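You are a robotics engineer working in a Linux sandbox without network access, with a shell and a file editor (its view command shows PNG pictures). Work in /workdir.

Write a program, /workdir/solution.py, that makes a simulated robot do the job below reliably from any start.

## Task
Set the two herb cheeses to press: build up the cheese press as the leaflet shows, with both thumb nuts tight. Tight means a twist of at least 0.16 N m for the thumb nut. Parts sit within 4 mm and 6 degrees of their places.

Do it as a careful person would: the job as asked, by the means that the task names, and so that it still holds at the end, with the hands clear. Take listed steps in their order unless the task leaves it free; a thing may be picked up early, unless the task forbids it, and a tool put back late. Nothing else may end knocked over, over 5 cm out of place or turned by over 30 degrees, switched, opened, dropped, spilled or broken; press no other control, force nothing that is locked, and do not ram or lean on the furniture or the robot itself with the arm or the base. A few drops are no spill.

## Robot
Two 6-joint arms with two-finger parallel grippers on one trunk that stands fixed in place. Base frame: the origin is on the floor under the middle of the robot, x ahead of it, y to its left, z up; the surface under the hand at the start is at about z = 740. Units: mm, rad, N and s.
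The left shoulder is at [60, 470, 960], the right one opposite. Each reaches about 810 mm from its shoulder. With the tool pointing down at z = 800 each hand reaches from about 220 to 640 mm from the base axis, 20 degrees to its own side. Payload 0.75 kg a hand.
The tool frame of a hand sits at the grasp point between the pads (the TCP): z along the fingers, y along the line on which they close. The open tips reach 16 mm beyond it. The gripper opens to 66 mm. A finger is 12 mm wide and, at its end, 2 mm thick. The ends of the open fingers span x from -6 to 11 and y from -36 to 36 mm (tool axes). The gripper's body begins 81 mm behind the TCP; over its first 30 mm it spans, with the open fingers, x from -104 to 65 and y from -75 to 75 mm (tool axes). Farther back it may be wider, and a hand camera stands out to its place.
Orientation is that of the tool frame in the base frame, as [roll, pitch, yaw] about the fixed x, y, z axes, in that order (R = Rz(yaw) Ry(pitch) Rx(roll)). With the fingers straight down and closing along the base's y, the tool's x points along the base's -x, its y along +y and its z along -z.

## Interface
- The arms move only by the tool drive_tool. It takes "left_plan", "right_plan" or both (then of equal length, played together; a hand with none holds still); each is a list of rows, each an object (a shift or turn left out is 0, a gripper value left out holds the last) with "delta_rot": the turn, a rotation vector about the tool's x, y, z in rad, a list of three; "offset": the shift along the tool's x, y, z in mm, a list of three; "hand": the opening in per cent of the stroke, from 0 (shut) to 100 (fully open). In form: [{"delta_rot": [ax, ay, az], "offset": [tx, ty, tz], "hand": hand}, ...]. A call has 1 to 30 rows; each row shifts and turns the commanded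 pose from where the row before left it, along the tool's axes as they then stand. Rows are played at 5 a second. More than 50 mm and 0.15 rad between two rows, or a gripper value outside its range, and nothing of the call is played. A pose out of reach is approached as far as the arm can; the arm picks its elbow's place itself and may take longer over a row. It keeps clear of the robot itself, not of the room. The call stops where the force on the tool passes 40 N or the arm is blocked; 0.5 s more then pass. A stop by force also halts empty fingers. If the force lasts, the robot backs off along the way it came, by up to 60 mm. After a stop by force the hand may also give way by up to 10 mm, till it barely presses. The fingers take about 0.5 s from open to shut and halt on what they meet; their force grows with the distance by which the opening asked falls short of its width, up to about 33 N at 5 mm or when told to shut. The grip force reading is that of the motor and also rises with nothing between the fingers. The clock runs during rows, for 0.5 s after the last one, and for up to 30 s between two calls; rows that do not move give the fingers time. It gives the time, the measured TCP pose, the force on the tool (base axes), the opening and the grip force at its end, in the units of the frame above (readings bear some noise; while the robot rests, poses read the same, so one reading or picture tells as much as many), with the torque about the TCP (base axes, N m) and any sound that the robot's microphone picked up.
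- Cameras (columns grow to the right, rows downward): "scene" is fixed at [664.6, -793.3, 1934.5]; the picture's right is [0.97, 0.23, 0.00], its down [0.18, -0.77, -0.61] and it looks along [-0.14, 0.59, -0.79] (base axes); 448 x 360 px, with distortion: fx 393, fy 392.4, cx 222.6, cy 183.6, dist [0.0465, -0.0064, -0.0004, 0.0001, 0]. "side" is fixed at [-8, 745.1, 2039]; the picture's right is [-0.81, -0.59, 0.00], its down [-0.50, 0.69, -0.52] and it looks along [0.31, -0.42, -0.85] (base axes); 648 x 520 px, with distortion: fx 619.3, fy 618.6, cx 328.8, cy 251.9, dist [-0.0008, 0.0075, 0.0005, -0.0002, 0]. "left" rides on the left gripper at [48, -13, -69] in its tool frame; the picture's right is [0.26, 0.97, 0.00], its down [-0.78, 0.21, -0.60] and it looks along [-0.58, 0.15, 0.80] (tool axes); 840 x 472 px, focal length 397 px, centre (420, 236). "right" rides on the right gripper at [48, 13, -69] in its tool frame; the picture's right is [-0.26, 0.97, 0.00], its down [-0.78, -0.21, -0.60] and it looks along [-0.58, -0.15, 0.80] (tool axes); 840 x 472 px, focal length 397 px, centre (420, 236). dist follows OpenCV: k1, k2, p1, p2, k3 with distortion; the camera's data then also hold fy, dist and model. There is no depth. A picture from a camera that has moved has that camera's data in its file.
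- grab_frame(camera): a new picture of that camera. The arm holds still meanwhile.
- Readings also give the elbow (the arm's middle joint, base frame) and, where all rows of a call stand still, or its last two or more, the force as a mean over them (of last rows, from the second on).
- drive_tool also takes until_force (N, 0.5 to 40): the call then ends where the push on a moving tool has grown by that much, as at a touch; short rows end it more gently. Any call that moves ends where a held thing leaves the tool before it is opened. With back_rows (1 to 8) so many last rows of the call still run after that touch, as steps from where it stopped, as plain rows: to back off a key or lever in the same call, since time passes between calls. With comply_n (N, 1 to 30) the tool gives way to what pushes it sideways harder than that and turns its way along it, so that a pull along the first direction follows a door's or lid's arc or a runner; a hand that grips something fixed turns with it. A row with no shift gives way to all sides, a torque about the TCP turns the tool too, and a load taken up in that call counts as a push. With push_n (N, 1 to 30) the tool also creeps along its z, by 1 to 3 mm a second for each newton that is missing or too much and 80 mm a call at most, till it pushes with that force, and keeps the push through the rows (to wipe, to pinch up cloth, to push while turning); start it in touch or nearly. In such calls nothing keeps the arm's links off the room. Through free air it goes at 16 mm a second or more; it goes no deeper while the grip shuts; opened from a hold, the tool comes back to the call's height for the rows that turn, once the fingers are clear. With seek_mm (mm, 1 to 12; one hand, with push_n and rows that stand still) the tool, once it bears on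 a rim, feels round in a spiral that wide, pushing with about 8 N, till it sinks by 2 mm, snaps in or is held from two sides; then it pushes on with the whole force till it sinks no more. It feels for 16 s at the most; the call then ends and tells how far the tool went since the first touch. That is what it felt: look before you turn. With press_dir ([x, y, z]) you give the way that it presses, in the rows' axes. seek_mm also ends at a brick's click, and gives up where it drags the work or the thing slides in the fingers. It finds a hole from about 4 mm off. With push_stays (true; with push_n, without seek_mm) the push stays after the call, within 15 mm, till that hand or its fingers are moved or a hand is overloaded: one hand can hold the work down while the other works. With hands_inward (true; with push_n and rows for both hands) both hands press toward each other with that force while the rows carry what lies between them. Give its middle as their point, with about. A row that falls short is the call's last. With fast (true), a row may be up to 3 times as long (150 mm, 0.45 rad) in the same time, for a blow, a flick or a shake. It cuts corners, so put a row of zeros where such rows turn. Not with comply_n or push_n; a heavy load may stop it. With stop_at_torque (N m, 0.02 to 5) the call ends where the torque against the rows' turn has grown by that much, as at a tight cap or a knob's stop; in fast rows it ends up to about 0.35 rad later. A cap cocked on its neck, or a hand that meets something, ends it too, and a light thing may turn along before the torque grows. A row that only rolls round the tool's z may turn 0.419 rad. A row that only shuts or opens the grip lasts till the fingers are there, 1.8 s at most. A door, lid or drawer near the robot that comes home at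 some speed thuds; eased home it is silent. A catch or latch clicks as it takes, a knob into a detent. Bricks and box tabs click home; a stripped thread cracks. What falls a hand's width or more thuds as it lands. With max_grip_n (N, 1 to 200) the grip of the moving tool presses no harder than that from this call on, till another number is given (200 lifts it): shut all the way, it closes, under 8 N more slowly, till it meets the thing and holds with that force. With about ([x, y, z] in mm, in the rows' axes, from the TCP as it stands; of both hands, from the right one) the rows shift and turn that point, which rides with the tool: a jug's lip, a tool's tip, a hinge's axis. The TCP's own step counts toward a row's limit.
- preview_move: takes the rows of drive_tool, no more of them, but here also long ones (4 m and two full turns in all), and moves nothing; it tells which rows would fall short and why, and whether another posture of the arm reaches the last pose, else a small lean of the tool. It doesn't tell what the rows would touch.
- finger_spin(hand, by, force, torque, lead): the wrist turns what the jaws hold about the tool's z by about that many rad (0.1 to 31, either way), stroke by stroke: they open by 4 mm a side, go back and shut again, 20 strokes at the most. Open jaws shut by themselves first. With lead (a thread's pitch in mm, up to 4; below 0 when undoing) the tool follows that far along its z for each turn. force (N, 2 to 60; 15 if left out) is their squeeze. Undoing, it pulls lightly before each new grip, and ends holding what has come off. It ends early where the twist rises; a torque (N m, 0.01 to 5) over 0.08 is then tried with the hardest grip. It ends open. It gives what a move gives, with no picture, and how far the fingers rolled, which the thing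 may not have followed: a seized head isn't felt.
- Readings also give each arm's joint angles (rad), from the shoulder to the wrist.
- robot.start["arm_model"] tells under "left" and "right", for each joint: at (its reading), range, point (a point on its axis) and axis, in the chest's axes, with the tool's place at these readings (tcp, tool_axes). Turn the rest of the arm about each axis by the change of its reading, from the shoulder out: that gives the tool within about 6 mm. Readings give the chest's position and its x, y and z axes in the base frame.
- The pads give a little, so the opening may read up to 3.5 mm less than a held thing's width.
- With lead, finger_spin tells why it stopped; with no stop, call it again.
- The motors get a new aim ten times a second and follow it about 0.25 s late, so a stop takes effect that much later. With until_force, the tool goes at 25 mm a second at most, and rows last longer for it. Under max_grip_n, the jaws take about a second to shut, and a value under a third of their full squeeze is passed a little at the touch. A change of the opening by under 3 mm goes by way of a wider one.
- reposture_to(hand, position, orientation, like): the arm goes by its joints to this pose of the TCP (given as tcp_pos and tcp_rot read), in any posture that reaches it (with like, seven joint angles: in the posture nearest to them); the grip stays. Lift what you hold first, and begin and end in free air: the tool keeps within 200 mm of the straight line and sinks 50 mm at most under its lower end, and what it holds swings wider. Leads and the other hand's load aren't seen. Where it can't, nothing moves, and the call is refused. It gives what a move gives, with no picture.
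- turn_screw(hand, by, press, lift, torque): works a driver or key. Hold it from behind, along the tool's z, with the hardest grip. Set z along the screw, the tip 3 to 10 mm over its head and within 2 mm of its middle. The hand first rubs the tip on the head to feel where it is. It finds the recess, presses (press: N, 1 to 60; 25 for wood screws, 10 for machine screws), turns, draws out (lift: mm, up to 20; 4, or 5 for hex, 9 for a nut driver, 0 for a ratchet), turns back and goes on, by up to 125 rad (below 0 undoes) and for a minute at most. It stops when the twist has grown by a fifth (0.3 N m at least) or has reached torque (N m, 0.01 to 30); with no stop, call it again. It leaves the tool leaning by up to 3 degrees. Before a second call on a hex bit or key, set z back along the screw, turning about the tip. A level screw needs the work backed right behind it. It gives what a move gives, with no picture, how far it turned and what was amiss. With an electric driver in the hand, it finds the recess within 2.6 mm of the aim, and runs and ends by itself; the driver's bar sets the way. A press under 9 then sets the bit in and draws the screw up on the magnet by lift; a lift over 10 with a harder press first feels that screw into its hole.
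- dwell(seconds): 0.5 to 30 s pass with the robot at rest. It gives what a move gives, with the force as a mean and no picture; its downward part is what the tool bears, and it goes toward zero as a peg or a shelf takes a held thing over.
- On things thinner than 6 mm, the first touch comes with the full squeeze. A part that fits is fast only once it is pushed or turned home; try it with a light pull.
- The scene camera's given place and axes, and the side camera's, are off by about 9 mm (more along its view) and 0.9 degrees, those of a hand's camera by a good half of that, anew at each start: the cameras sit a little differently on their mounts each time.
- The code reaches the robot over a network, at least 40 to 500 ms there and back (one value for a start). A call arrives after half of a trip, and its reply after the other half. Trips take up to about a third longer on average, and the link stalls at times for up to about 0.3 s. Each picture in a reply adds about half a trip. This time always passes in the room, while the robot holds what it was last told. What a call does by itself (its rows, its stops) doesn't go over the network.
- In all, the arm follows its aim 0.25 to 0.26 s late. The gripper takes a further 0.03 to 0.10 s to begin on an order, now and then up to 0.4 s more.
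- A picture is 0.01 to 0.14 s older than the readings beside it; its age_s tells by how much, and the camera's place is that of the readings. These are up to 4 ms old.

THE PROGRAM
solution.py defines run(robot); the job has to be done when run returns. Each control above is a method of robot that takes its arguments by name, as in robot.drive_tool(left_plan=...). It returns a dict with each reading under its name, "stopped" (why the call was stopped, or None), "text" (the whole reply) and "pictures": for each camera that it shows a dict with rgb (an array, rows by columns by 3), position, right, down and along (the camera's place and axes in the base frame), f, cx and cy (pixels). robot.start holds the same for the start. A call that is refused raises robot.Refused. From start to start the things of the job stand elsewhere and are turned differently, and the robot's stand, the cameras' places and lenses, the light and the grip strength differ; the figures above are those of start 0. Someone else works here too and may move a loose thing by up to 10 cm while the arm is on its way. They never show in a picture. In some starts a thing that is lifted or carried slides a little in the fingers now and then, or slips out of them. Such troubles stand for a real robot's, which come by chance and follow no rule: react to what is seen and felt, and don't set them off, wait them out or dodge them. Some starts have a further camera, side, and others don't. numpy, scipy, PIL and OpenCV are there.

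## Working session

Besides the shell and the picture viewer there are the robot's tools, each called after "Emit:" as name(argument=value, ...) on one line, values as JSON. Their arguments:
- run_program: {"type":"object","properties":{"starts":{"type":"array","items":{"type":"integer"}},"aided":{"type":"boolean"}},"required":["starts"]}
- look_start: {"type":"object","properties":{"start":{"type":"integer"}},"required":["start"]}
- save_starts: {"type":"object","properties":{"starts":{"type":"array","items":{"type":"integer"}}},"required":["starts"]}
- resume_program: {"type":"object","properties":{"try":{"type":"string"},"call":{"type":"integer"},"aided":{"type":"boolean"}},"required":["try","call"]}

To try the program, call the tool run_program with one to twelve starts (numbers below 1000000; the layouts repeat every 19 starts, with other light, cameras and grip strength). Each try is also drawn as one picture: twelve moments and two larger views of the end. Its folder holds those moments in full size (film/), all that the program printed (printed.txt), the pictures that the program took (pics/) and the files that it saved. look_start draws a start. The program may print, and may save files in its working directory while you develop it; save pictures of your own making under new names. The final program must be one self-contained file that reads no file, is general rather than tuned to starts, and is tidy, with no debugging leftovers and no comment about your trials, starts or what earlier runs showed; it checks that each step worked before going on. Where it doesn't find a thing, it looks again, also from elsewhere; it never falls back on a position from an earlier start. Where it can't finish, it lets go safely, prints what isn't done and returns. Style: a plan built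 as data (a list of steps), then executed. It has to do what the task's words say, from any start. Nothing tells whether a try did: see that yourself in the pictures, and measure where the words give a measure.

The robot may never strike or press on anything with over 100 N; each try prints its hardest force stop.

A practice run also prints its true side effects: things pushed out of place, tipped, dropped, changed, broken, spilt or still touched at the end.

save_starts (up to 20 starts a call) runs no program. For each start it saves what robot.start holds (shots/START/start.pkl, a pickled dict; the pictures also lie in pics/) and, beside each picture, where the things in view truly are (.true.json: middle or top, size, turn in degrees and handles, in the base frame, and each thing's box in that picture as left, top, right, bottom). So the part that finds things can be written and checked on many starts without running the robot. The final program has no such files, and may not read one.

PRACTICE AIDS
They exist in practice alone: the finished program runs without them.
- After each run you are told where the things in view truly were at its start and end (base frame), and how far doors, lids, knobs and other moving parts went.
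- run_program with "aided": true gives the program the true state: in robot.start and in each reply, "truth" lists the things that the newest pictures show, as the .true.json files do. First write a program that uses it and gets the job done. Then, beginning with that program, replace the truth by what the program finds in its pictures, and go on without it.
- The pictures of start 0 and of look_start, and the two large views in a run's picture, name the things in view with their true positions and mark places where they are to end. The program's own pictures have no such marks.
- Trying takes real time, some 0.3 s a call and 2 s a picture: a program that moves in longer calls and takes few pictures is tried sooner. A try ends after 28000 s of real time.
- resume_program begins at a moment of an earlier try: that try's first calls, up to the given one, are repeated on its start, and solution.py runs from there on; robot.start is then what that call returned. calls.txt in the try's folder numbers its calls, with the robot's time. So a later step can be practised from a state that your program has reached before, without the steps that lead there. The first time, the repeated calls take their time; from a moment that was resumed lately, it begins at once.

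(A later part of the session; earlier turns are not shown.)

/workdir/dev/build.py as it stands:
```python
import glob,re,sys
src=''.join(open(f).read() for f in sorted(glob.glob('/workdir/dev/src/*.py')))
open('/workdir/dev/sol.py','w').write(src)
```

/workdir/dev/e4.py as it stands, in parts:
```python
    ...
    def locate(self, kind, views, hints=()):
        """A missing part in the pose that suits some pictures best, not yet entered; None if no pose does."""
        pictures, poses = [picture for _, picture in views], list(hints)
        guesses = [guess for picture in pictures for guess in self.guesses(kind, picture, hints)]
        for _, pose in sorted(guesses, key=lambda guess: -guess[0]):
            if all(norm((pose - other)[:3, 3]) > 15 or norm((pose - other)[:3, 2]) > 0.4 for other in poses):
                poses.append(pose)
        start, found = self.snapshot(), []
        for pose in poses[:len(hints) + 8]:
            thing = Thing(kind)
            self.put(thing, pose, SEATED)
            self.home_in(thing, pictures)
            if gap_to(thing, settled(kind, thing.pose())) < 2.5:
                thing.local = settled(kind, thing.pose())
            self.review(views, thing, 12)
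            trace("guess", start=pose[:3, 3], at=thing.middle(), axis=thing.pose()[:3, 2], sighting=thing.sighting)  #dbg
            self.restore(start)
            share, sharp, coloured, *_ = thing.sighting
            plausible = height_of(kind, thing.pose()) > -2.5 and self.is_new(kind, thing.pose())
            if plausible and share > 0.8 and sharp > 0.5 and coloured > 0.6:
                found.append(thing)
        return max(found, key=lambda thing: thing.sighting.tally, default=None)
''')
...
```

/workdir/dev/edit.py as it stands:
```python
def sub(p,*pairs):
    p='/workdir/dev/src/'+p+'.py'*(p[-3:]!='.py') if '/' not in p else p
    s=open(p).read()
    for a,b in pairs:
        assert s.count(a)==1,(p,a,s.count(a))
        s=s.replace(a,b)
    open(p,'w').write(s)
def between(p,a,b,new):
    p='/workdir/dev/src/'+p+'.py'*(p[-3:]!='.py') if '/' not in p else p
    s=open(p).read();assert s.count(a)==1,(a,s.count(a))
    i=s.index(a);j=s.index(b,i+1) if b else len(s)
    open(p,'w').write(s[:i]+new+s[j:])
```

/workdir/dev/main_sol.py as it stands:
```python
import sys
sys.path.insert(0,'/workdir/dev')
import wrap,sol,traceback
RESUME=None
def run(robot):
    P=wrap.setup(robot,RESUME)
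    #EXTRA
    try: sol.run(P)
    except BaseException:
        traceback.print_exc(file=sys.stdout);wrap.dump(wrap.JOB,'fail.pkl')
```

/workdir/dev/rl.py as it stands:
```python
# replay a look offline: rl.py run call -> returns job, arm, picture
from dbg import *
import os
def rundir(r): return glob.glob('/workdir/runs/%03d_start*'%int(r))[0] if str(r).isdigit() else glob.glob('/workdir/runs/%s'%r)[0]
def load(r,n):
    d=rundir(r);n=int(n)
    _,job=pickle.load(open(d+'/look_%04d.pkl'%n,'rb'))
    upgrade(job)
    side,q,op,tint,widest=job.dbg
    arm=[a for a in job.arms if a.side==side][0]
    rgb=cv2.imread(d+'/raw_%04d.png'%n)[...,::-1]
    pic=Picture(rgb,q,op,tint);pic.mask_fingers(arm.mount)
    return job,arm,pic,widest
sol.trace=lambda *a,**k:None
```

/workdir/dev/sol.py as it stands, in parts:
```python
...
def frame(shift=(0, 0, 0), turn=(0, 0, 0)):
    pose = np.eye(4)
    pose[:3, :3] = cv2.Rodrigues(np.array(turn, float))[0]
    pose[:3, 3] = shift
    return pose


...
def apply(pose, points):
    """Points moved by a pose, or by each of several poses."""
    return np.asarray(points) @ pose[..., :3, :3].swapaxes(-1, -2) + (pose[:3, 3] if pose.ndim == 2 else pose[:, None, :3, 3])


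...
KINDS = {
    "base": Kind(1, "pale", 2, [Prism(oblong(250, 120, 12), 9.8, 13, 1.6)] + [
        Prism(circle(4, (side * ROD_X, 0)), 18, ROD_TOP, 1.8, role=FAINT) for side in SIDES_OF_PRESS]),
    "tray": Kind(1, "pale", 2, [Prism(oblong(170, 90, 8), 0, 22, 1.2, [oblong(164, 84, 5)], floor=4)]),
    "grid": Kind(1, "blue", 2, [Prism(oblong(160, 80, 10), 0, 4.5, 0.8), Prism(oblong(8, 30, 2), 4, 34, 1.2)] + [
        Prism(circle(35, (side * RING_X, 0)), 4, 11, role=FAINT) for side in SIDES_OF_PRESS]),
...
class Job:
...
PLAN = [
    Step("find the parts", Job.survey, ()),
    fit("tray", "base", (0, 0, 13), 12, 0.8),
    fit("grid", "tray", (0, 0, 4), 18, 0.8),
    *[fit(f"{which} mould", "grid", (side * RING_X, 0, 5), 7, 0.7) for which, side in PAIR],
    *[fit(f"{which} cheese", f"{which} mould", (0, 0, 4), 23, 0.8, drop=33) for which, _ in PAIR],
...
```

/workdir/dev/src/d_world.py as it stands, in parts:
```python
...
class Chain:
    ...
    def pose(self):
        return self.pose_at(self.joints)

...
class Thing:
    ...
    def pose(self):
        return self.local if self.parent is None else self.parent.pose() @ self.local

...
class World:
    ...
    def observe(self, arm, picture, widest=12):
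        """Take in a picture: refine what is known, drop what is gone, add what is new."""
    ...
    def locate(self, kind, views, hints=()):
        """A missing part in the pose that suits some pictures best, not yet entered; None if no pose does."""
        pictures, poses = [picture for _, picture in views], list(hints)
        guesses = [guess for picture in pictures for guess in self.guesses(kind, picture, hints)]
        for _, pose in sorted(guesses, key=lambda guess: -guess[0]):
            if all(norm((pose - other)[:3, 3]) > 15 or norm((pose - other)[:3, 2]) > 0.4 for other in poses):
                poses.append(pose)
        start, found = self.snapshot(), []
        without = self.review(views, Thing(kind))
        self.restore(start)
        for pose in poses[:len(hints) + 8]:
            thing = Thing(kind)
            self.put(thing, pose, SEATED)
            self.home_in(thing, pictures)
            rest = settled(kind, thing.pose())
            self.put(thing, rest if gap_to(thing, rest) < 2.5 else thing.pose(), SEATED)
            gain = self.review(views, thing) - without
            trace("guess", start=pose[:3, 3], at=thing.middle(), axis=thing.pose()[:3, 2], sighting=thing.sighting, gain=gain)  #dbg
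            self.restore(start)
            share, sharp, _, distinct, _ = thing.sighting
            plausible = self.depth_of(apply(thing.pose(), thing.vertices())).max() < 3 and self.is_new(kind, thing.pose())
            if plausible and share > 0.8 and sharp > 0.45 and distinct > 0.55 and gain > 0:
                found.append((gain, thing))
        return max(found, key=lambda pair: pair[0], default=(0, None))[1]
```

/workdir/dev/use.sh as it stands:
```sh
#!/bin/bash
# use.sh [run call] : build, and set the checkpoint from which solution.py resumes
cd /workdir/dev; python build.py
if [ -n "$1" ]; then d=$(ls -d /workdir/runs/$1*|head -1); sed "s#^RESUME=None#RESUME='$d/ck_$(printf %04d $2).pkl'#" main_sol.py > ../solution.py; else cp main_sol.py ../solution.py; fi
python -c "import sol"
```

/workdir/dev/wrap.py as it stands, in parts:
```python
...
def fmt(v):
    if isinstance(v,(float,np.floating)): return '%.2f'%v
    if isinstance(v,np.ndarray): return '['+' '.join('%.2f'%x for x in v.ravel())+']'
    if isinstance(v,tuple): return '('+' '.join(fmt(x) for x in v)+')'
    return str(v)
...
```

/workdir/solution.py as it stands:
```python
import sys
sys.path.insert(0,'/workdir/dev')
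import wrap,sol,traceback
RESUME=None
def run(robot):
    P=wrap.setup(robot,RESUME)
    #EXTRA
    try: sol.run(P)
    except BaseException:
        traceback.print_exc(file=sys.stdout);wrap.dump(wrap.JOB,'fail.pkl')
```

```bash
cd /workdir/dev; sleep 30; cat a.out
```

```text
034_start23 366 mould hoped (3.50 0.53 1.00 1.00 133.15) rival ('(3.48 0.54 1.00 0.99 138.50)', '[0.00 0.00 1.00]')
   [498.39 -22.77 790.80] [0.00 0.00 1.00] (3.48 0.54 1.00 0.99 138.50) 289
   [498.25 -22.76 790.88] [0.00 0.00 1.00] (3.48 0.52 1.00 0.99 128.50) 264
   [497.73 -22.60 792.46] [-0.01 0.01 -1.00] (3.17 0.77 1.00 1.00 95.20) 245
   [500.81 -20.13 790.17] [0.73 0.64 0.25] (3.61 0.25 0.75 0.67 -151.15) -37
   [498.21 -22.72 790.91] [0.00 0.00 1.00] (3.47 0.54 1.00 0.99 136.90) 283
   [497.71 -22.56 792.42] [-0.02 0.01 -1.00] (3.16 0.74 1.00 1.00 88.60) 236
   [497.72 -22.62 792.46] [-0.02 0.00 -1.00] (3.17 0.75 1.00 1.00 92.80) 248
   [498.23 -22.74 790.88] [0.00 0.00 1.00] (3.46 0.56 1.00 1.00 143.70) 272
   [497.73 -22.58 792.43] [-0.01 0.01 -1.00] (3.16 0.75 1.00 1.00 90.20) 243
   [498.25 -22.66 790.78] [0.00 0.00 1.00] (3.47 0.54 1.00 0.98 133.45) 250
034_start23 456 mould hoped (3.28 0.53 1.00 0.99 130.55) rival ('(3.29 0.54 1.00 1.00 139.00)', '[-0.01 0.01 1.00]')
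   [496.80 -23.21 791.67] [-0.01 0.01 1.00] (3.28 0.58 1.00 1.00 158.40) 298
   [496.85 -23.15 791.59] [-0.01 0.01 1.00] (3.27 0.57 1.00 1.00 149.35) 299
   [496.45 -23.01 792.09] [-0.00 0.01 -1.00] (2.75 0.69 1.00 1.00 83.80) 225
   [496.93 -23.10 791.65] [-0.01 0.01 1.00] (3.28 0.53 1.00 1.00 133.55) 260
   [496.46 -23.05 792.11] [-0.00 0.00 -1.00] (2.79 0.70 1.00 1.00 83.00) 228
   [497.36 -15.25 802.91] [-0.23 0.94 0.25] (3.60 0.19 0.69 0.61 -197.10) -64
   [500.19 -25.13 788.79] [0.80 -0.58 0.16] (3.18 0.26 0.74 0.64 -136.20) -45
   [496.36 -22.99 792.27] [-0.01 0.01 -1.00] (2.77 0.62 1.00 1.00 60.80) 230
   [496.89 -23.17 791.68] [-0.01 0.01 1.00] (3.29 0.54 1.00 1.00 139.00) 311
   [496.51 -22.95 792.15] [-0.00 0.01 -1.00] (2.76 0.66 1.00 1.00 72.80) 220
034_start23 543 mould hoped (2.97 0.36 1.00 1.00 41.70) rival ('(2.65 0.72 1.00 1.00 78.80)', '[0.01 -0.00 -1.00]')
   [497.52 -21.71 790.96] [-0.02 0.01 1.00] (2.97 0.36 1.00 1.00 39.10) 133
   [497.43 -21.71 791.05] [-0.01 0.01 1.00] (2.96 0.38 1.00 1.00 48.65) 166
   [497.44 -21.64 791.08] [0.01 -0.00 -1.00] (2.63 0.70 1.00 1.00 78.60) 168
   [737.93 -47.54 772.53] [0.26 0.95 -0.14] (1.93 0.30 0.86 0.25 -34.20) -30
   [705.04 -0.58 809.34] [0.12 -0.02 0.99] (2.14 0.27 0.89 0.13 -26.10) -36
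   [740.22 -17.94 774.04] [0.30 0.95 -0.09] (1.84 0.37 0.94 0.27 -14.80) -10
   [497.46 -21.72 790.99] [-0.02 0.01 1.00] (2.96 0.34 1.00 1.00 33.90) 140
   [724.93 -40.83 793.82] [0.48 0.09 -0.87] (2.14 0.14 0.92 0.12 -56.60) -45
   [503.04 -15.40 801.22] [0.27 -0.92 -0.27] (3.44 0.21 0.68 0.68 -198.00) -96
   [497.47 -21.60 791.05] [0.01 -0.00 -1.00] (2.65 0.72 1.00 1.00 78.80) 183
```

```bash
cd /workdir/dev; cat > /tmp/e.py <<'EOF'
import sys
sys.path.insert(0,'/workdir/dev')
from edit import *
sub('d_world',
("found.append((gain, thing))","found.append(thing)"),
("return max(found, key=lambda pair: pair[0], default=(0, None))[1]","return max(found, key=lambda thing: thing.sighting.tally, default=None)"))
EOF
python /tmp/e.py; ./use.sh; cd ../runs; grep -H -E " examined " 032_*/trace.txt 034_*/trace.txt 033*/trace.txt | cut -c1-170; grep -v -E " (lower|lift|held|hover|truth) " 034_start29/trace.txt | cut -c1-200 | awk '$1>200' | head -60
```

```text
034_start21/trace.txt:355 examined spot=[583.75 460.14 750.00] found=[513.86 481.65 769.43] axis=[-0.01 0.00 1.00]
034_start21/trace.txt:792 examined spot=[402.24 -226.09 750.00] found=[436.80 -303.61 751.95] axis=[0.05 -0.05 1.00]
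034_start22/trace.txt:101 examined spot=[260.15 27.63 750.00] found=[313.24 23.39 752.04] axis=[-0.02 0.00 1.00]
034_start22/trace.txt:268 examined spot=[581.69 312.50 750.00] found=[581.78 313.11 769.15] axis=[-0.01 0.00 1.00]
034_start23/trace.txt:262 examined spot=[590.18 189.83 750.00] found=[587.84 195.45 742.47] axis=[0.00 0.00 1.00]
034_start24/trace.txt:504 examined spot=[591.75 -140.82 763.07] found=[592.06 -140.26 763.02] axis=[0.00 -0.00 1.00]
034_start25/trace.txt:111 examined spot=[581.42 138.99 742.32] found=[581.41 139.21 742.59] axis=[-0.00 0.00 1.00]
034_start26/trace.txt:747 examined spot=[555.17 -545.41 750.00] found=[554.75 -543.50 743.02] axis=[-0.00 0.00 1.00]
034_start27/trace.txt:275 examined spot=[604.28 -534.47 750.00] found=[607.00 -535.48 763.08] axis=[0.00 -0.00 1.00]
034_start27/trace.txt:698 examined spot=[392.56 -306.82 750.00] found=[364.09 -339.88 743.12] axis=[0.00 -0.00 1.00]
034_start28/trace.txt:264 examined spot=[537.09 -241.63 764.72] found=[428.34 -55.56 794.24] axis=[0.61 0.68 -0.41]
034_start28/trace.txt:271 examined spot=[428.34 -55.56 750.00] found=[428.23 -60.61 810.98] axis=[-0.06 0.04 1.00]
034_start28/trace.txt:278 examined spot=[428.23 -60.61 750.00] found=[428.37 -59.49 811.17] axis=[-0.16 0.10 0.98]
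034_start28/trace.txt:288 examined spot=[427.82 -60.01 750.00] found=[431.87 -55.40 810.89] axis=[-0.17 0.09 0.98]
034_start28/trace.txt:317 examined spot=[432.59 -56.70 750.00] found=[431.98 -50.18 810.62] axis=[-0.13 0.07 0.99]
034_start28/trace.txt:328 examined spot=[432.40 -49.23 750.00] found=[433.18 -44.92 791.68] axis=[-0.30 -0.79 0.54]
034_start28/trace.txt:335 examined spot=[433.18 -44.92 750.00] found=[431.82 -44.55 801.20] axis=[-0.34 -0.72 0.61]
034_start28/trace.txt:342 examined spot=[431.82 -44.55 750.00] found=[432.52 -46.31 809.67] axis=[0.15 0.90 -0.40]
034_start28/trace.txt:357 examined spot=[431.47 -46.44 750.00] found=[431.38 -49.40 815.54] axis=[-0.07 0.14 0.99]
034_start28/trace.txt:374 examined spot=[431.02 -49.06 750.00] found=None axis=None
034_start28/trace.txt:393 examined spot=[462.46 -85.75 765.50] found=[432.83 -49.22 815.47] axis=[0.20 0.95 -0.23]
034_start29/trace.txt:225 examined spot=[709.74 430.00 769.97] found=[710.99 430.74 769.26] axis=[-0.01 0.00 1.00]
034_start29/trace.txt:285 examined spot=[320.08 -54.39 766.10] found=[404.18 -56.36 812.91] axis=[0.16 0.10 0.98]
034_start29/trace.txt:299 examined spot=[404.18 -56.36 750.00] found=[320.22 -54.74 811.35] axis=[-0.63 -0.68 0.37]
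034_start29/trace.txt:314 examined spot=[320.22 -54.74 750.00] found=[407.78 -54.57 819.27] axis=[-0.26 -0.31 0.91]
034_start29/trace.txt:332 examined spot=[407.67 -54.53 750.00] found=[320.13 -54.57 810.31] axis=[0.30 -0.17 0.94]
034_start29/trace.txt:361 examined spot=[319.80 -54.51 750.00] found=None axis=None
034_start29/trace.txt:385 examined spot=[408.30 -56.62 763.00] found=None axis=None
034_start29/trace.txt:405 examined spot=[383.20 -105.96 763.00] found=[400.05 -47.02 786.17] axis=[0.91 -0.31 0.27]
034_start29/trace.txt:418 examined spot=[400.05 -47.02 750.00] found=None axis=None
034_start29/trace.txt:433 examined spot=[320.60 -54.82 765.32] found=[400.11 -50.65 811.19] axis=[0.30 0.31 0.90]
034_start29/trace.txt:474 examined spot=[399.92 -50.64 750.00] found=[319.23 -53.35 809.04] axis=[-0.35 0.05 0.94]
034_start29/trace.txt:510 examined spot=[319.12 -52.35 750.00] found=[403.11 -55.50 811.41] axis=[-0.21 -0.00 0.98]
034_start29/trace.txt:549 examined spot=[401.94 -56.41 750.00] found=[320.84 -53.31 809.95] axis=[-0.03 -0.00 1.00]
034_start29/trace.txt:564 examined spot=[320.84 -53.31 750.00] found=[407.99 -53.42 792.47] axis=[-0.35 -0.78 0.52]
034_start30/trace.txt:291 examined spot=[361.87 -97.91 750.00] found=[361.99 -93.77 787.95] axis=[-0.16 -0.12 0.98]
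034_start30/trace.txt:298 examined spot=[361.99 -93.77 750.00] found=[361.43 -94.15 787.89] axis=[-0.05 -0.08 1.00]
034_start30/trace.txt:305 examined spot=[361.43 -94.15 750.00] found=[365.21 -96.09 802.28] axis=[0.98 0.18 -0.06]
034_start30/trace.txt:312 examined spot=[365.21 -96.09 750.00] found=[364.81 -94.71 803.66] axis=[-0.86 -0.50 -0.08]
034_start30/trace.txt:319 examined spot=[364.81 -94.71 750.00] found=[365.05 -94.74 803.27] axis=[-0.85 -0.53 -0.08]
034_start31/trace.txt:324 examined spot=[410.81 120.44 764.24] found=[410.50 120.81 763.15] axis=[0.00 0.00 1.00]
034_start32/trace.txt:104 examined spot=[643.31 205.89 742.27] found=[643.60 205.89 742.24] axis=[-0.00 0.01 1.00]
033_start6/trace.txt:512 examined spot=[353.60 -335.37 750.00] found=[344.46 -322.13 748.68] axis=[-0.52 0.86 -0.00]
033_start6/trace.txt:593 examined spot=[322.03 -177.03 750.00] found=[341.24 -184.15 748.93] axis=[-0.97 0.23 0.00]
033_start6/trace.txt:774 examined spot=[559.54 -230.12 750.00] found=[523.68 -148.37 747.63] axis=[-0.08 -0.07 -0.99]
033_start6/trace.txt:897 examined spot=[353.93 121.57 750.00] found=[387.61 203.05 746.32] axis=[0.01 -0.01 1.00]
207 placed short=-1.94 error=[1.88 -0.98 -1.06] tilt=0.93
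215 seat sighting=(1.68 0.77 1.00 1.00 65.00) error=[1.35 -1.69 -1.53]
215 step name=fit the second mould t=421.90 cpu=37.67 wall=329.69
215 plan arm=left cost=4.11 direct=True tilt=22.00 slant=(0 0 0) at=[673.62 392.29 739.88] lie=0.92
218 SETBACK why=the mould is not where it was
225 guess start=[405.01 -54.02 763.50] at=[405.04 -53.73 793.50] axis=[0.00 0.01 1.00] sighting=(0.00 0.00 0.00 0.00 0.00)
225 guess start=[710.17 430.58 740.00] at=[710.99 430.74 769.26] axis=[-0.01 0.00 1.00] sighting=(3.00 0.82 1.00 1.00 144.80)
225 guess start=[710.17 430.58 800.00] at=[711.24 430.66 769.93] axis=[0.00 -0.00 -1.00] sighting=(3.00 0.94 1.00 1.00 136.40)
225 guess start=[708.11 432.20 758.00] at=[711.00 430.72 769.22] axis=[-0.01 0.00 1.00] sighting=(3.00 0.82 1.00 1.00 142.40)
225 guess start=[708.11 432.20 818.00] at=[711.23 430.64 769.93] axis=[0.00 -0.00 -1.00] sighting=(3.00 0.90 1.00 1.00 128.60)
225 guess start=[735.49 407.58 770.00] at=[711.20 430.87 769.82] axis=[-0.88 0.48 -0.01] sighting=(3.00 0.34 0.63 0.44 -158.00)
225 guess start=[685.66 427.80 770.00] at=[711.56 430.61 769.78] axis=[1.00 0.00 0.00] sighting=(3.00 0.33 0.67 0.47 -109.40)
225 guess start=[726.62 425.28 788.00] at=[711.28 430.74 769.89] axis=[-0.88 0.47 -0.01] sighting=(3.00 0.34 0.65 0.45 -149.40)
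225 guess start=[725.02 437.79 788.00] at=[711.48 430.25 769.87] axis=[-0.96 -0.26 -0.00] sighting=(3.00 0.32 0.64 0.43 -148.20)
225 examined spot=[709.74 430.00 769.97] found=[710.99 430.74 769.26] axis=[-0.01 0.00 1.00]
225 plan arm=left cost=4.70 direct=True tilt=22.00 slant=(0 0 0) at=[711.39 430.69 739.26] lie=0.76
242 down short=-0.05
243 shut opening=57.90
261 placed short=-1.07 error=[1.18 -0.25 -0.78] tilt=0.75
268 seat sighting=(1.60 0.74 1.00 1.00 55.40) error=[1.32 -0.55 -1.29]
268 step name=fit the first cheese t=526.80 cpu=53.81 wall=434.59
277 guess start=[320.08 -54.39 766.10] at=[323.14 -54.77 807.61] axis=[-0.25 0.02 0.97] sighting=(1.64 0.32 0.98 0.88 -13.20)
277 guess start=[328.57 -23.04 791.60] at=[317.25 -49.16 800.32] axis=[-0.43 -0.89 0.17] sighting=(1.44 0.48 0.96 0.96 3.60)
277 guess start=[405.38 -52.54 783.50] at=[401.26 -53.50 788.67] axis=[0.67 0.69 -0.26] sighting=(1.85 0.26 0.92 0.92 -33.00)
277 guess start=[323.36 -44.91 765.50] at=[319.52 -50.43 790.36] axis=[0.52 0.84 -0.13] sighting=(1.14 0.55 0.95 0.95 9.20)
277 guess start=[329.31 -64.90 791.60] at=[316.35 -50.74 816.54] axis=[-0.88 0.48 -0.06] sighting=(2.14 0.40 0.90 0.90 -14.60)
277 guess start=[423.80 -49.17 765.50] at=[419.33 -37.70 785.09] axis=[-0.12 0.98 0.17] sighting=(1.28 0.36 0.71 0.71 -33.80)
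277 guess start=[285.45 -42.25 783.50] at=[317.06 -49.45 787.27] axis=[0.93 -0.33 -0.16] sighting=(1.47 0.44 0.90 0.90 -6.00)
277 guess start=[335.68 -86.62 791.60] at=[321.10 -53.33 813.82] axis=[-0.33 0.94 -0.01] sighting=(1.89 0.38 0.88 0.87 -22.00)
277 guess start=[424.83 -41.11 758.00] at=[404.42 -55.08 808.53] axis=[-0.12 -0.12 0.99] sighting=(1.70 0.57 1.00 0.96 20.00)
285 guess start=[320.08 -54.39 766.10] at=[324.65 -56.21 817.24] axis=[-0.08 -0.20 0.98] sighting=(1.95 0.40 0.96 0.96 -4.40)
285 guess start=[404.43 -61.98 783.50] at=[404.80 -52.30 787.53] axis=[0.45 0.76 -0.47] sighting=(1.41 0.54 0.91 0.91 5.60)
285 guess start=[405.13 -50.84 765.50] at=[403.58 -53.51 792.62] axis=[0.43 0.82 -0.39] sighting=(1.45 0.48 0.87 0.87 -4.60)
285 guess start=[307.66 -65.41 783.50] at=[319.45 -52.42 794.69] axis=[0.64 0.69 0.35] sighting=(1.05 0.50 0.96 0.96 4.40)
285 guess start=[404.72 -51.31 758.00] at=[404.18 -56.36 812.91] axis=[0.16 0.10 0.98] sighting=(2.44 0.59 0.99 0.99 30.20)
285 guess start=[303.25 -16.28 765.50] at=[319.15 -53.75 787.10] axis=[0.36 -0.85 0.38] sighting=(1.14 0.49 0.96 0.96 2.40)
285 guess start=[409.86 -48.13 740.00] at=[403.02 -60.49 785.57] axis=[0.08 -0.10 0.99] sighting=(2.06 0.41 0.62 0.62 -47.20)
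285 guess start=[338.10 -55.52 791.60] at=[322.19 -56.71 808.64] axis=[-0.94 0.19 -0.29] sighting=(2.21 0.59 0.90 0.90 14.20)
285 guess start=[319.21 -40.44 758.00] at=[318.44 -52.43 806.18] axis=[0.06 0.18 0.98] sighting=(1.99 0.53 0.99 0.99 16.60)
285 examined spot=[320.08 -54.39 766.10] found=[404.18 -56.36 812.91] axis=[0.16 0.10 0.98]
285 SETBACK why=no arm can bring the cheese to its place
292 guess start=[320.17 -54.57 765.60] at=[321.71 -54.83 808.40] axis=[0.17 -0.06 0.98] sighting=(1.72 0.58 1.00 0.98 24.40)
292 guess start=[296.25 -34.56 791.10] at=[320.14 -48.48 798.50] axis=[0.77 -0.56 0.31] sighting=(1.34 0.52 0.94 0.94 7.20)
292 guess start=[404.96 -51.32 758.00] at=[404.81 -54.84 810.29] axis=[-0.07 -0.15 0.99] sighting=(2.14 0.35 0.90 0.90 -23.60)
292 guess start=[401.85 -54.87 783.50] at=[404.85 -50.14 801.82] axis=[0.46 0.88 -0.12] sighting=(1.65 0.43 0.94 0.94 -4.00)
292 guess start=[306.16 -31.88 791.10] at=[320.72 -53.82 809.20] axis=[0.49 -0.84 -0.23] sighting=(1.69 0.32 0.92 0.92 -23.80)
292 guess start=[326.25 -26.94 783.50] at=[321.90 -58.69 802.81] axis=[-0.23 -0.97 -0.13] sighting=(1.74 0.38 0.89 0.89 -20.80)
292 guess start=[412.41 -54.26 740.00] at=[406.65 -50.33 806.36] axis=[-0.19 -0.24 0.95] sighting=(1.81 0.37 0.92 0.91 -16.40)
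292 guess start=[413.79 -49.00 765.50] at=[417.02 -32.97 777.91] axis=[0.00 1.00 -0.10] sighting=(1.64 0.48 0.61 0.61 -39.80)
292 guess start=[328.29 -54.67 765.50] at=[313.47 -50.26 787.63] axis=[-0.31 0.82 -0.48] sighting=(1.05 0.40 0.94 0.94 -6.80)
299 guess start=[320.17 -54.57 765.60] at=[319.77 -56.94 814.78] axis=[-0.31 0.16 0.94] sighting=(2.44 0.50 1.00 1.00 16.40)
299 guess start=[339.91 -23.69 791.10] at=[320.22 -54.74 811.35] axis=[-0.63 -0.68 0.37] sighting=(2.15 0.55 0.98 0.98 21.20)
299 guess start=[318.27 -52.81 765.50] at=[317.68 -50.88 792.34] axis=[0.41 0.88 -0.24] sighting=(1.15 0.53 0.96 0.96 7.60)
299 guess start=[440.64 -15.34 765.50] at=[421.71 -39.97 782.20] axis=[-0.55 -0.83 0.08] sighting=(1.12 0.48 0.83 0.82 -6.00)
299 guess start=[339.36 -75.46 765.50] at=[318.47 -53.07 784.44] axis=[-0.70 0.68 -0.19] sighting=(1.25 0.44 0.87 0.87 -7.40)
299 guess start=[314.44 -55.83 783.50] at=[317.54 -53.53 788.64] axis=[0.48 0.77 -0.41] sighting=(1.46 0.49 0.80 0.80 -11.60)
299 guess start=[348.13 -52.52 791.10] at=[319.36 -55.09 813.87] axis=[-0.59 -0.75 -0.30] sighting=(2.04 0.43 0.99 0.99 3.00)
299 guess start=[399.18 -35.10 783.50] at=[402.49 -49.48 813.70] axis=[0.97 -0.23 -0.02] sighting=(2.03 0.37 0.90 0.90 -18.60)
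299 guess start=[422.75 -41.61 758.00] at=[401.97 -55.57 813.20] axis=[-0.07 -0.04 1.00] sighting=(1.50 0.38 0.99 0.96 -3.20)
299 examined spot=[404.18 -56.36 750.00] found=[320.22 -54.74 811.35] axis=[-0.63 -0.68 0.37]
```

```bash
cd /workdir/dev; cat > t54.py <<'EOF'
# t54.py run:call:kind ... : replay an examination
from rl import *
import sys
from wrap import fmt
def go(r,n,kind):
    d=rundir(r)
    calls=sorted(int(f[-8:-4]) for f in glob.glob(d+'/look_*.pkl'))
    calls=[c for c in calls if c<=n][-3:]
    job,arm,pic,w=load(r,calls[0])
    views=[];T={}
    for c in calls:
        j,a,p,w=load(r,c);a=[x for x in job.arms if x.side==a.side][0]
        job.world.observe(a,p);views.append((a,p))
        f=d+'/tr_%04d.pkl'%c
        if os.path.exists(f): T.update({tuple(np.round(x['centre'])):x.get('tilt') for x in pickle.load(open(f,'rb')) if x['name'].split()[-1]==kind})
    step=[s for s in PLAN if s.action is Job.fit and s.details[0]==kind and s.details[1] not in job.parts]
    hints=[job.parts[s.details[2]].pose()@frame(s.details[3]) for s in step[:1] if s.details[2] in job.parts]
    out=[]
    sol.trace=lambda tag,**k:out.append('   %s %s %s %.0f'%(fmt(k['at']),fmt(k['axis']),fmt(k['sighting']),k['gain']))
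    t=time.process_time()
    res=job.world.locate(kind,views,hints)
    print(r,n,kind,'->',res and (fmt(apply(res.pose(),KINDS[kind].prisms[0].middle)),fmt(res.pose()[:3,2]),fmt(res.sighting)),'truth',[(tuple(map(int,k)),v) for k,v in T.items()],'%.0fs'%(time.process_time()-t),flush=True)
    if '-v' in sys.argv: print('\n'.join(out))
for a in sys.argv[1:]:
    if ':' in a: r,n,k=a.split(':');go(r,int(n),k)
EOF
export OMP_NUM_THREADS=1; (timeout 550 python t54.py 034_start29:{285,299,314,332,405,433}:cheese -v > a.out 2>&1 &) ; timeout 550 python t54.py 034_start30:{291,298,305}:cheese 034_start27:275:cheese 034_start31:324:cheese  034_start24:504:cheese -v; sleep 10; cat a.out
```

```text
034_start30 291 cheese -> ('[360.75 -94.55 790.34]', '[0.00 -0.01 1.00]', '(2.76 0.85 1.00 1.00 72.20)') truth [((658, -98, 763), 0), ((360, -91, 789), 0)] 22s
   [360.76 -94.70 812.34] [0.00 -0.01 1.00] (2.76 0.85 1.00 1.00 72.20) 33
   [368.85 -99.34 825.34] [0.21 -0.18 0.96] (2.52 0.14 0.91 0.91 -52.80) -78
   [367.56 -96.52 825.92] [0.15 -0.03 0.99] (2.92 0.17 0.90 0.90 -58.00) -70
   [330.29 -19.35 789.86] [-0.82 -0.56 0.06] (0.90 0.57 1.00 1.00 6.40) -3
   [366.09 -95.42 823.27] [0.00 -0.04 1.00] (3.00 0.17 0.93 0.93 -53.60) -64
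   [337.86 -108.16 789.73] [-0.86 -0.51 -0.04] (1.36 0.41 0.57 0.57 -24.00) -43
   [344.22 -77.27 778.71] [-0.65 0.73 -0.22] (0.91 0.53 1.00 1.00 4.80) -1
   [362.72 -16.72 829.35] [0.23 -0.27 0.93] (2.93 0.32 0.94 0.94 -25.60) -94
   [388.23 -90.91 747.19] [0.65 0.08 0.76] (0.29 0.32 0.73 0.73 -7.80) -16
034_start30 298 cheese -> ('[360.67 -94.83 790.35]', '[0.01 0.00 1.00]', '(2.86 0.83 1.00 1.00 73.40)') truth [((658, -98, 763), 0), ((360, -91, 789), 0)] 22s
   [360.86 -94.82 812.34] [0.01 0.00 1.00] (2.86 0.83 1.00 1.00 73.40) 79
   [369.15 -96.51 829.30] [0.36 -0.02 0.93] (2.94 0.27 0.92 0.92 -37.00) -47
   [369.00 -98.26 827.71] [0.28 -0.09 0.96] (2.84 0.26 0.90 0.90 -41.60) -34
   [335.10 0.58 801.43] [-0.96 0.18 -0.22] (0.44 0.36 0.95 0.95 -2.00) -15
   [366.40 -96.35 822.26] [-0.03 0.05 1.00] (3.00 0.19 0.93 0.93 -49.40) -84
   [387.25 -92.42 801.73] [0.98 0.21 -0.06] (1.71 0.47 0.92 0.92 -0.20) 5
   [369.40 -72.65 786.90] [0.47 0.88 -0.04] (0.94 0.38 0.95 0.95 -2.40) -11
   [336.21 -99.58 816.33] [-0.98 0.07 0.17] (2.62 0.18 0.96 0.96 -34.40) -33
   [373.56 -83.18 808.66] [0.42 0.90 0.09] (2.29 0.18 0.89 0.89 -34.00) -31
034_start30 305 cheese -> ('[360.77 -94.71 790.30]', '[-0.00 0.00 1.00]', '(2.83 0.84 1.00 1.00 74.80)') truth [((658, -98, 763), 0), ((360, -91, 789), 0)] 17s
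   [360.69 -94.70 812.30] [-0.00 0.00 1.00] (2.83 0.84 1.00 1.00 74.80) 68
   [367.94 -97.14 827.19] [0.20 -0.04 0.98] (3.00 0.21 0.89 0.89 -55.20) -70
   [366.28 -97.13 821.95] [-0.03 0.07 1.00] (3.00 0.21 0.92 0.92 -47.20) -65
   [385.57 -96.10 797.35] [0.97 0.17 -0.14] (1.14 0.29 1.00 1.00 -5.80) -27
   [366.02 -96.77 822.39] [-0.05 0.04 1.00] (3.00 0.15 0.92 0.92 -59.20) -76
   [330.45 -20.08 790.23] [-0.83 -0.56 0.05] (1.46 0.61 0.99 0.99 12.20) 1
   [341.80 -74.65 791.46] [-0.71 0.70 0.05] (1.47 0.47 0.99 0.99 2.80) -22
   [360.48 -123.45 819.30] [-0.25 -0.91 0.34] (2.64 0.18 0.72 0.72 -67.40) -123
   [379.59 -0.47 802.12] [0.91 0.37 -0.17] (1.80 0.43 0.89 0.89 -8.80) -14
034_start27 275 cheese -> ('[607.01 -535.47 763.11]', '[0.00 -0.00 1.00]', '(3.00 0.76 1.00 1.00 77.20)') truth [((492, -454, 763), 0), ((603, -535, 763), 0)] 12s
   [410.29 17.93 810.97] [0.00 0.00 1.00] (0.00 0.00 0.00 0.00 0.00) 0
   [607.01 -535.47 763.11] [0.00 -0.00 1.00] (3.00 0.76 1.00 1.00 77.20) 59
   [606.96 -535.43 763.07] [0.00 -0.00 1.00] (3.00 0.75 1.00 1.00 74.20) 57
   [606.37 -535.25 765.34] [0.99 -0.08 -0.09] (3.00 0.28 0.72 0.56 -90.40) -93
   [607.96 -534.10 773.74] [0.18 0.97 0.17] (3.00 0.29 0.70 0.52 -88.60) -120
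   [606.18 -532.31 767.90] [0.82 -0.57 -0.06] (3.00 0.26 0.77 0.53 -83.20) -101
   [607.32 -536.09 767.70] [-0.19 -0.98 0.10] (3.00 0.29 0.71 0.50 -93.80) -117
   [607.09 -531.78 768.30] [0.67 -0.74 -0.08] (3.00 0.21 0.73 0.43 -102.20) -118
   [606.31 -534.11 765.98] [0.97 -0.21 -0.10] (3.00 0.27 0.70 0.51 -96.60) -93
034_start31 324 cheese -> ('[410.47 120.79 763.13]', '[0.00 -0.00 1.00]', '(3.00 0.94 1.00 1.00 112.80)') truth [((640, -95, 763), 0), ((407, 122, 763), 0)] 13s
   [514.42 4.53 827.51] [0.37 0.05 0.93] (1.46 0.52 1.00 1.00 6.80) -40
   [410.48 120.79 763.17] [0.00 -0.00 1.00] (3.00 0.91 1.00 1.00 105.20) 93
   [410.47 120.79 763.13] [0.00 -0.00 1.00] (3.00 0.94 1.00 1.00 112.80) 98
   [476.91 27.39 831.46] [0.06 0.01 1.00] (1.43 0.56 0.90 0.89 4.80) -58
   [409.77 121.51 765.39] [0.86 -0.52 -0.00] (3.00 0.35 0.77 0.53 -58.20) -57
   [410.81 122.00 765.36] [0.46 0.89 -0.00] (3.00 0.35 0.80 0.54 -52.60) -62
   [477.47 -0.42 821.76] [-0.48 -0.86 -0.20] (0.86 0.42 1.00 1.00 0.60) -21
   [510.66 30.08 789.24] [0.44 0.90 -0.04] (0.89 0.26 1.00 1.00 -5.20) 0
   [410.70 122.26 765.46] [0.48 0.88 -0.00] (3.00 0.29 0.81 0.52 -63.40) -74
034_start24 504 cheese -> ('[592.10 -140.24 762.98]', '[0.00 -0.00 1.00]', '(3.00 0.86 1.00 1.00 99.40)') truth [((589, -141, 763), 0), ((282, -313, 763), 0)] 14s
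   [411.84 11.17 829.82] [0.15 -0.11 0.98] (1.30 0.33 0.87 0.87 -16.00) 12
   [592.06 -140.26 763.04] [0.00 -0.00 1.00] (3.00 0.85 1.00 1.00 98.60) 147
   [592.10 -140.24 762.98] [0.00 -0.00 1.00] (3.00 0.86 1.00 1.00 99.40) 137
   [591.09 -139.30 765.47] [-0.79 0.62 -0.00] (3.00 0.33 0.83 0.58 -50.00) -29
   [591.60 -140.62 764.25] [0.71 0.70 -0.07] (3.00 0.40 0.79 0.59 -43.40) 13
   [592.03 -140.25 762.99] [0.00 -0.00 1.00] (3.00 0.83 1.00 1.00 93.00) 154
   [591.21 -139.78 764.96] [0.79 -0.61 0.00] (3.00 0.38 0.82 0.57 -42.80) -11
   [426.19 -26.52 827.04] [0.09 0.01 1.00] (1.55 0.20 0.87 0.81 -47.80) -34
   [419.43 -23.22 807.28] [-0.63 -0.76 0.14] (1.60 0.24 0.93 0.92 -31.40) -33
034_start29 285 cheese -> ('[321.06 -51.21 782.57]', '[0.66 0.71 -0.24]', '(0.88 0.52 0.78 0.78 -3.40)') truth [((715, -128, 763), 0), ((462, -188, 763), 0)] 21s
   [334.71 -65.61 752.96] [-0.28 0.25 0.93] (0.11 0.25 0.88 0.88 -2.20) -4
   [410.32 -47.21 830.22] [0.21 0.31 0.93] (3.00 0.25 0.88 0.88 -43.40) -91
   [403.42 -50.86 833.16] [0.02 0.20 0.98] (3.00 0.13 0.92 0.92 -59.60) -83
   [318.07 -54.32 830.98] [-0.22 -0.04 0.97] (3.00 0.12 0.86 0.86 -71.60) -103
   [407.70 -53.17 746.76] [-0.03 -0.12 0.99] (0.20 0.83 0.17 0.17 -4.80) 11
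   [391.19 -72.68 784.03] [-0.57 -0.82 -0.06] (1.03 0.34 0.84 0.84 -7.80) -7
   [376.87 -50.14 796.87] [-0.92 0.40 -0.01] (1.57 0.45 0.47 0.47 -26.80) -14
   [423.50 -17.82 765.53] [0.01 0.98 0.20] (1.85 0.28 0.82 0.81 -34.20) -62
   [335.57 -35.57 777.19] [0.66 0.71 -0.24] (0.88 0.52 0.78 0.78 -3.40) 1
034_start29 299 cheese -> None truth [((715, -128, 763), 0), ((462, -188, 763), 0)] 20s
   [330.34 -57.31 745.09] [-0.02 -0.05 1.00] (0.10 0.00 0.17 0.17 -7.40) -37
   [402.12 -55.92 835.86] [0.11 0.01 0.99] (2.66 0.24 0.93 0.93 -32.00) -63
   [317.51 -57.29 836.30] [-0.06 -0.14 0.99] (3.00 0.12 0.93 0.93 -60.00) -136
   [402.27 -35.60 814.60] [-0.18 0.96 -0.20] (2.40 0.30 0.82 0.82 -28.20) -80
   [317.54 -57.77 835.64] [-0.08 -0.17 0.98] (3.00 0.13 0.93 0.93 -58.40) -108
   [319.65 -52.31 832.77] [-0.09 0.18 0.98] (3.00 0.11 0.92 0.92 -63.40) -108
   [302.80 -76.60 793.07] [-0.63 -0.78 0.01] (1.73 0.44 0.68 0.68 -18.20) -22
   [300.20 -41.98 812.53] [-0.81 0.59 -0.05] (2.34 0.30 0.96 0.96 -13.60) -67
   [421.59 -49.65 814.51] [0.98 0.06 -0.19] (2.27 0.31 0.96 0.96 -13.60) -53
034_start29 314 cheese -> None truth [((715, -128, 763), 0), ((462, -188, 763), 0)] 18s
   [335.99 -64.72 753.19] [-0.34 0.19 0.92] (0.09 0.57 1.00 1.00 1.20) 5
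   [408.92 -47.16 830.55] [0.14 0.32 0.94] (3.00 0.27 0.90 0.90 -37.40) -84
   [316.56 -48.22 828.00] [-0.26 0.20 0.95] (3.00 0.25 0.77 0.77 -62.40) -103
   [404.30 -46.61 830.86] [-0.10 0.37 0.92] (3.00 0.24 0.90 0.90 -40.60) -62
   [407.39 -58.09 784.42] [0.21 0.09 0.97] (2.13 0.15 0.72 0.72 -56.40) -81
   [409.15 -29.67 805.19] [0.07 1.00 -0.05] (2.34 0.37 0.93 0.93 -8.40) -51
   [325.67 -25.15 791.29] [0.51 0.86 -0.06] (1.43 0.39 0.98 0.98 -0.80) -3
   [394.25 -100.14 791.09] [-0.01 -0.96 -0.27] (2.97 0.53 1.00 1.00 14.60) -18
   [421.54 -69.29 818.97] [0.66 -0.67 0.34] (2.01 0.31 0.99 0.99 -9.00) -1
034_start29 332 cheese -> None truth [((715, -128, 763), 0), ((462, -188, 763), 0)] 14s
   [321.03 -57.85 775.14] [0.32 -0.10 0.94] (1.22 0.43 0.49 0.49 -31.00) -4
   [371.32 -78.65 856.27] [-0.04 -0.04 1.00] (3.00 0.30 0.60 0.59 -112.20) -265
   [326.60 -58.28 829.72] [0.26 -0.18 0.95] (3.00 0.25 0.88 0.88 -47.80) -88
   [327.23 -58.43 830.14] [0.31 -0.17 0.93] (3.00 0.29 0.92 0.92 -34.60) -99
   [306.79 -74.74 810.50] [-0.54 -0.83 -0.15] (2.25 0.38 0.93 0.93 -9.00) -32
   [328.17 -29.03 799.29] [0.45 0.89 -0.11] (1.74 0.52 0.90 0.90 1.60) -14
   [297.06 -38.10 820.92] [-0.82 0.56 0.06] (2.32 0.19 0.81 0.81 -39.80) -44
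   [386.99 -74.52 796.80] [-0.74 -0.67 0.05] (2.10 0.43 0.97 0.97 1.00) 5
   [294.85 -39.29 792.57] [-0.87 0.48 0.06] (1.37 0.42 0.85 0.85 -6.40) -22
034_start29 405 cheese -> None truth [((715, -128, 763), 0), ((462, -188, 763), 0)] 14s
   [322.69 -58.43 778.16] [-0.39 0.17 0.90] (1.84 0.16 0.96 0.96 -26.00) -6
   [395.04 -53.39 837.40] [0.07 -0.06 1.00] (2.88 0.23 0.90 0.90 -42.60) -16
   [311.91 -45.10 832.07] [-0.21 0.27 0.94] (3.00 0.12 0.91 0.91 -60.20) -46
   [312.96 -45.61 832.52] [-0.15 0.23 0.96] (3.00 0.14 0.91 0.91 -59.40) -38
   [381.66 -38.87 825.12] [-0.71 0.60 0.37] (3.00 0.26 0.84 0.84 -39.20) -29
   [310.62 -50.62 838.49] [-0.25 0.13 0.96] (3.00 0.13 0.92 0.92 -60.00) -23
   [297.18 -71.04 794.97] [-0.63 -0.78 -0.03] (1.69 0.41 0.79 0.79 -12.00) 13
   [326.21 -21.78 800.76] [0.45 0.89 0.04] (2.16 0.44 0.74 0.74 -17.20) 1
   [392.50 -77.70 824.37] [-0.16 -0.96 0.22] (2.27 0.29 0.84 0.84 -28.40) -28
034_start29 433 cheese -> None truth [((715, -128, 763), 0), ((462, -188, 763), 0)] 14s
   [324.35 -56.11 784.12] [-0.40 0.27 0.88] (2.24 0.30 0.95 0.95 -15.00) -3
   [402.97 -48.76 834.47] [0.20 0.14 0.97] (3.00 0.18 0.91 0.91 -52.80) -47
   [402.10 -49.53 835.41] [0.16 0.13 0.98] (3.00 0.19 0.90 0.90 -52.80) -62
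   [315.67 -47.84 834.83] [-0.11 0.13 0.99] (3.00 0.06 0.87 0.87 -79.80) -95
   [315.26 -25.43 808.97] [0.04 1.00 -0.03] (2.14 0.32 0.97 0.97 -6.40) 15
   [386.12 -71.01 782.86] [-0.53 -0.83 -0.18] (1.06 0.39 0.79 0.79 -8.60) -27
   [396.76 -50.13 748.85] [0.25 -0.09 0.97] (0.00 0.00 0.00 0.00 0.00) 0
   [299.06 -70.60 794.97] [-0.74 -0.67 0.01] (1.26 0.34 0.72 0.72 -15.60) -44
   [398.14 -52.31 752.66] [0.15 0.01 0.99] (0.85 0.63 0.71 0.71 -2.40) -9
```

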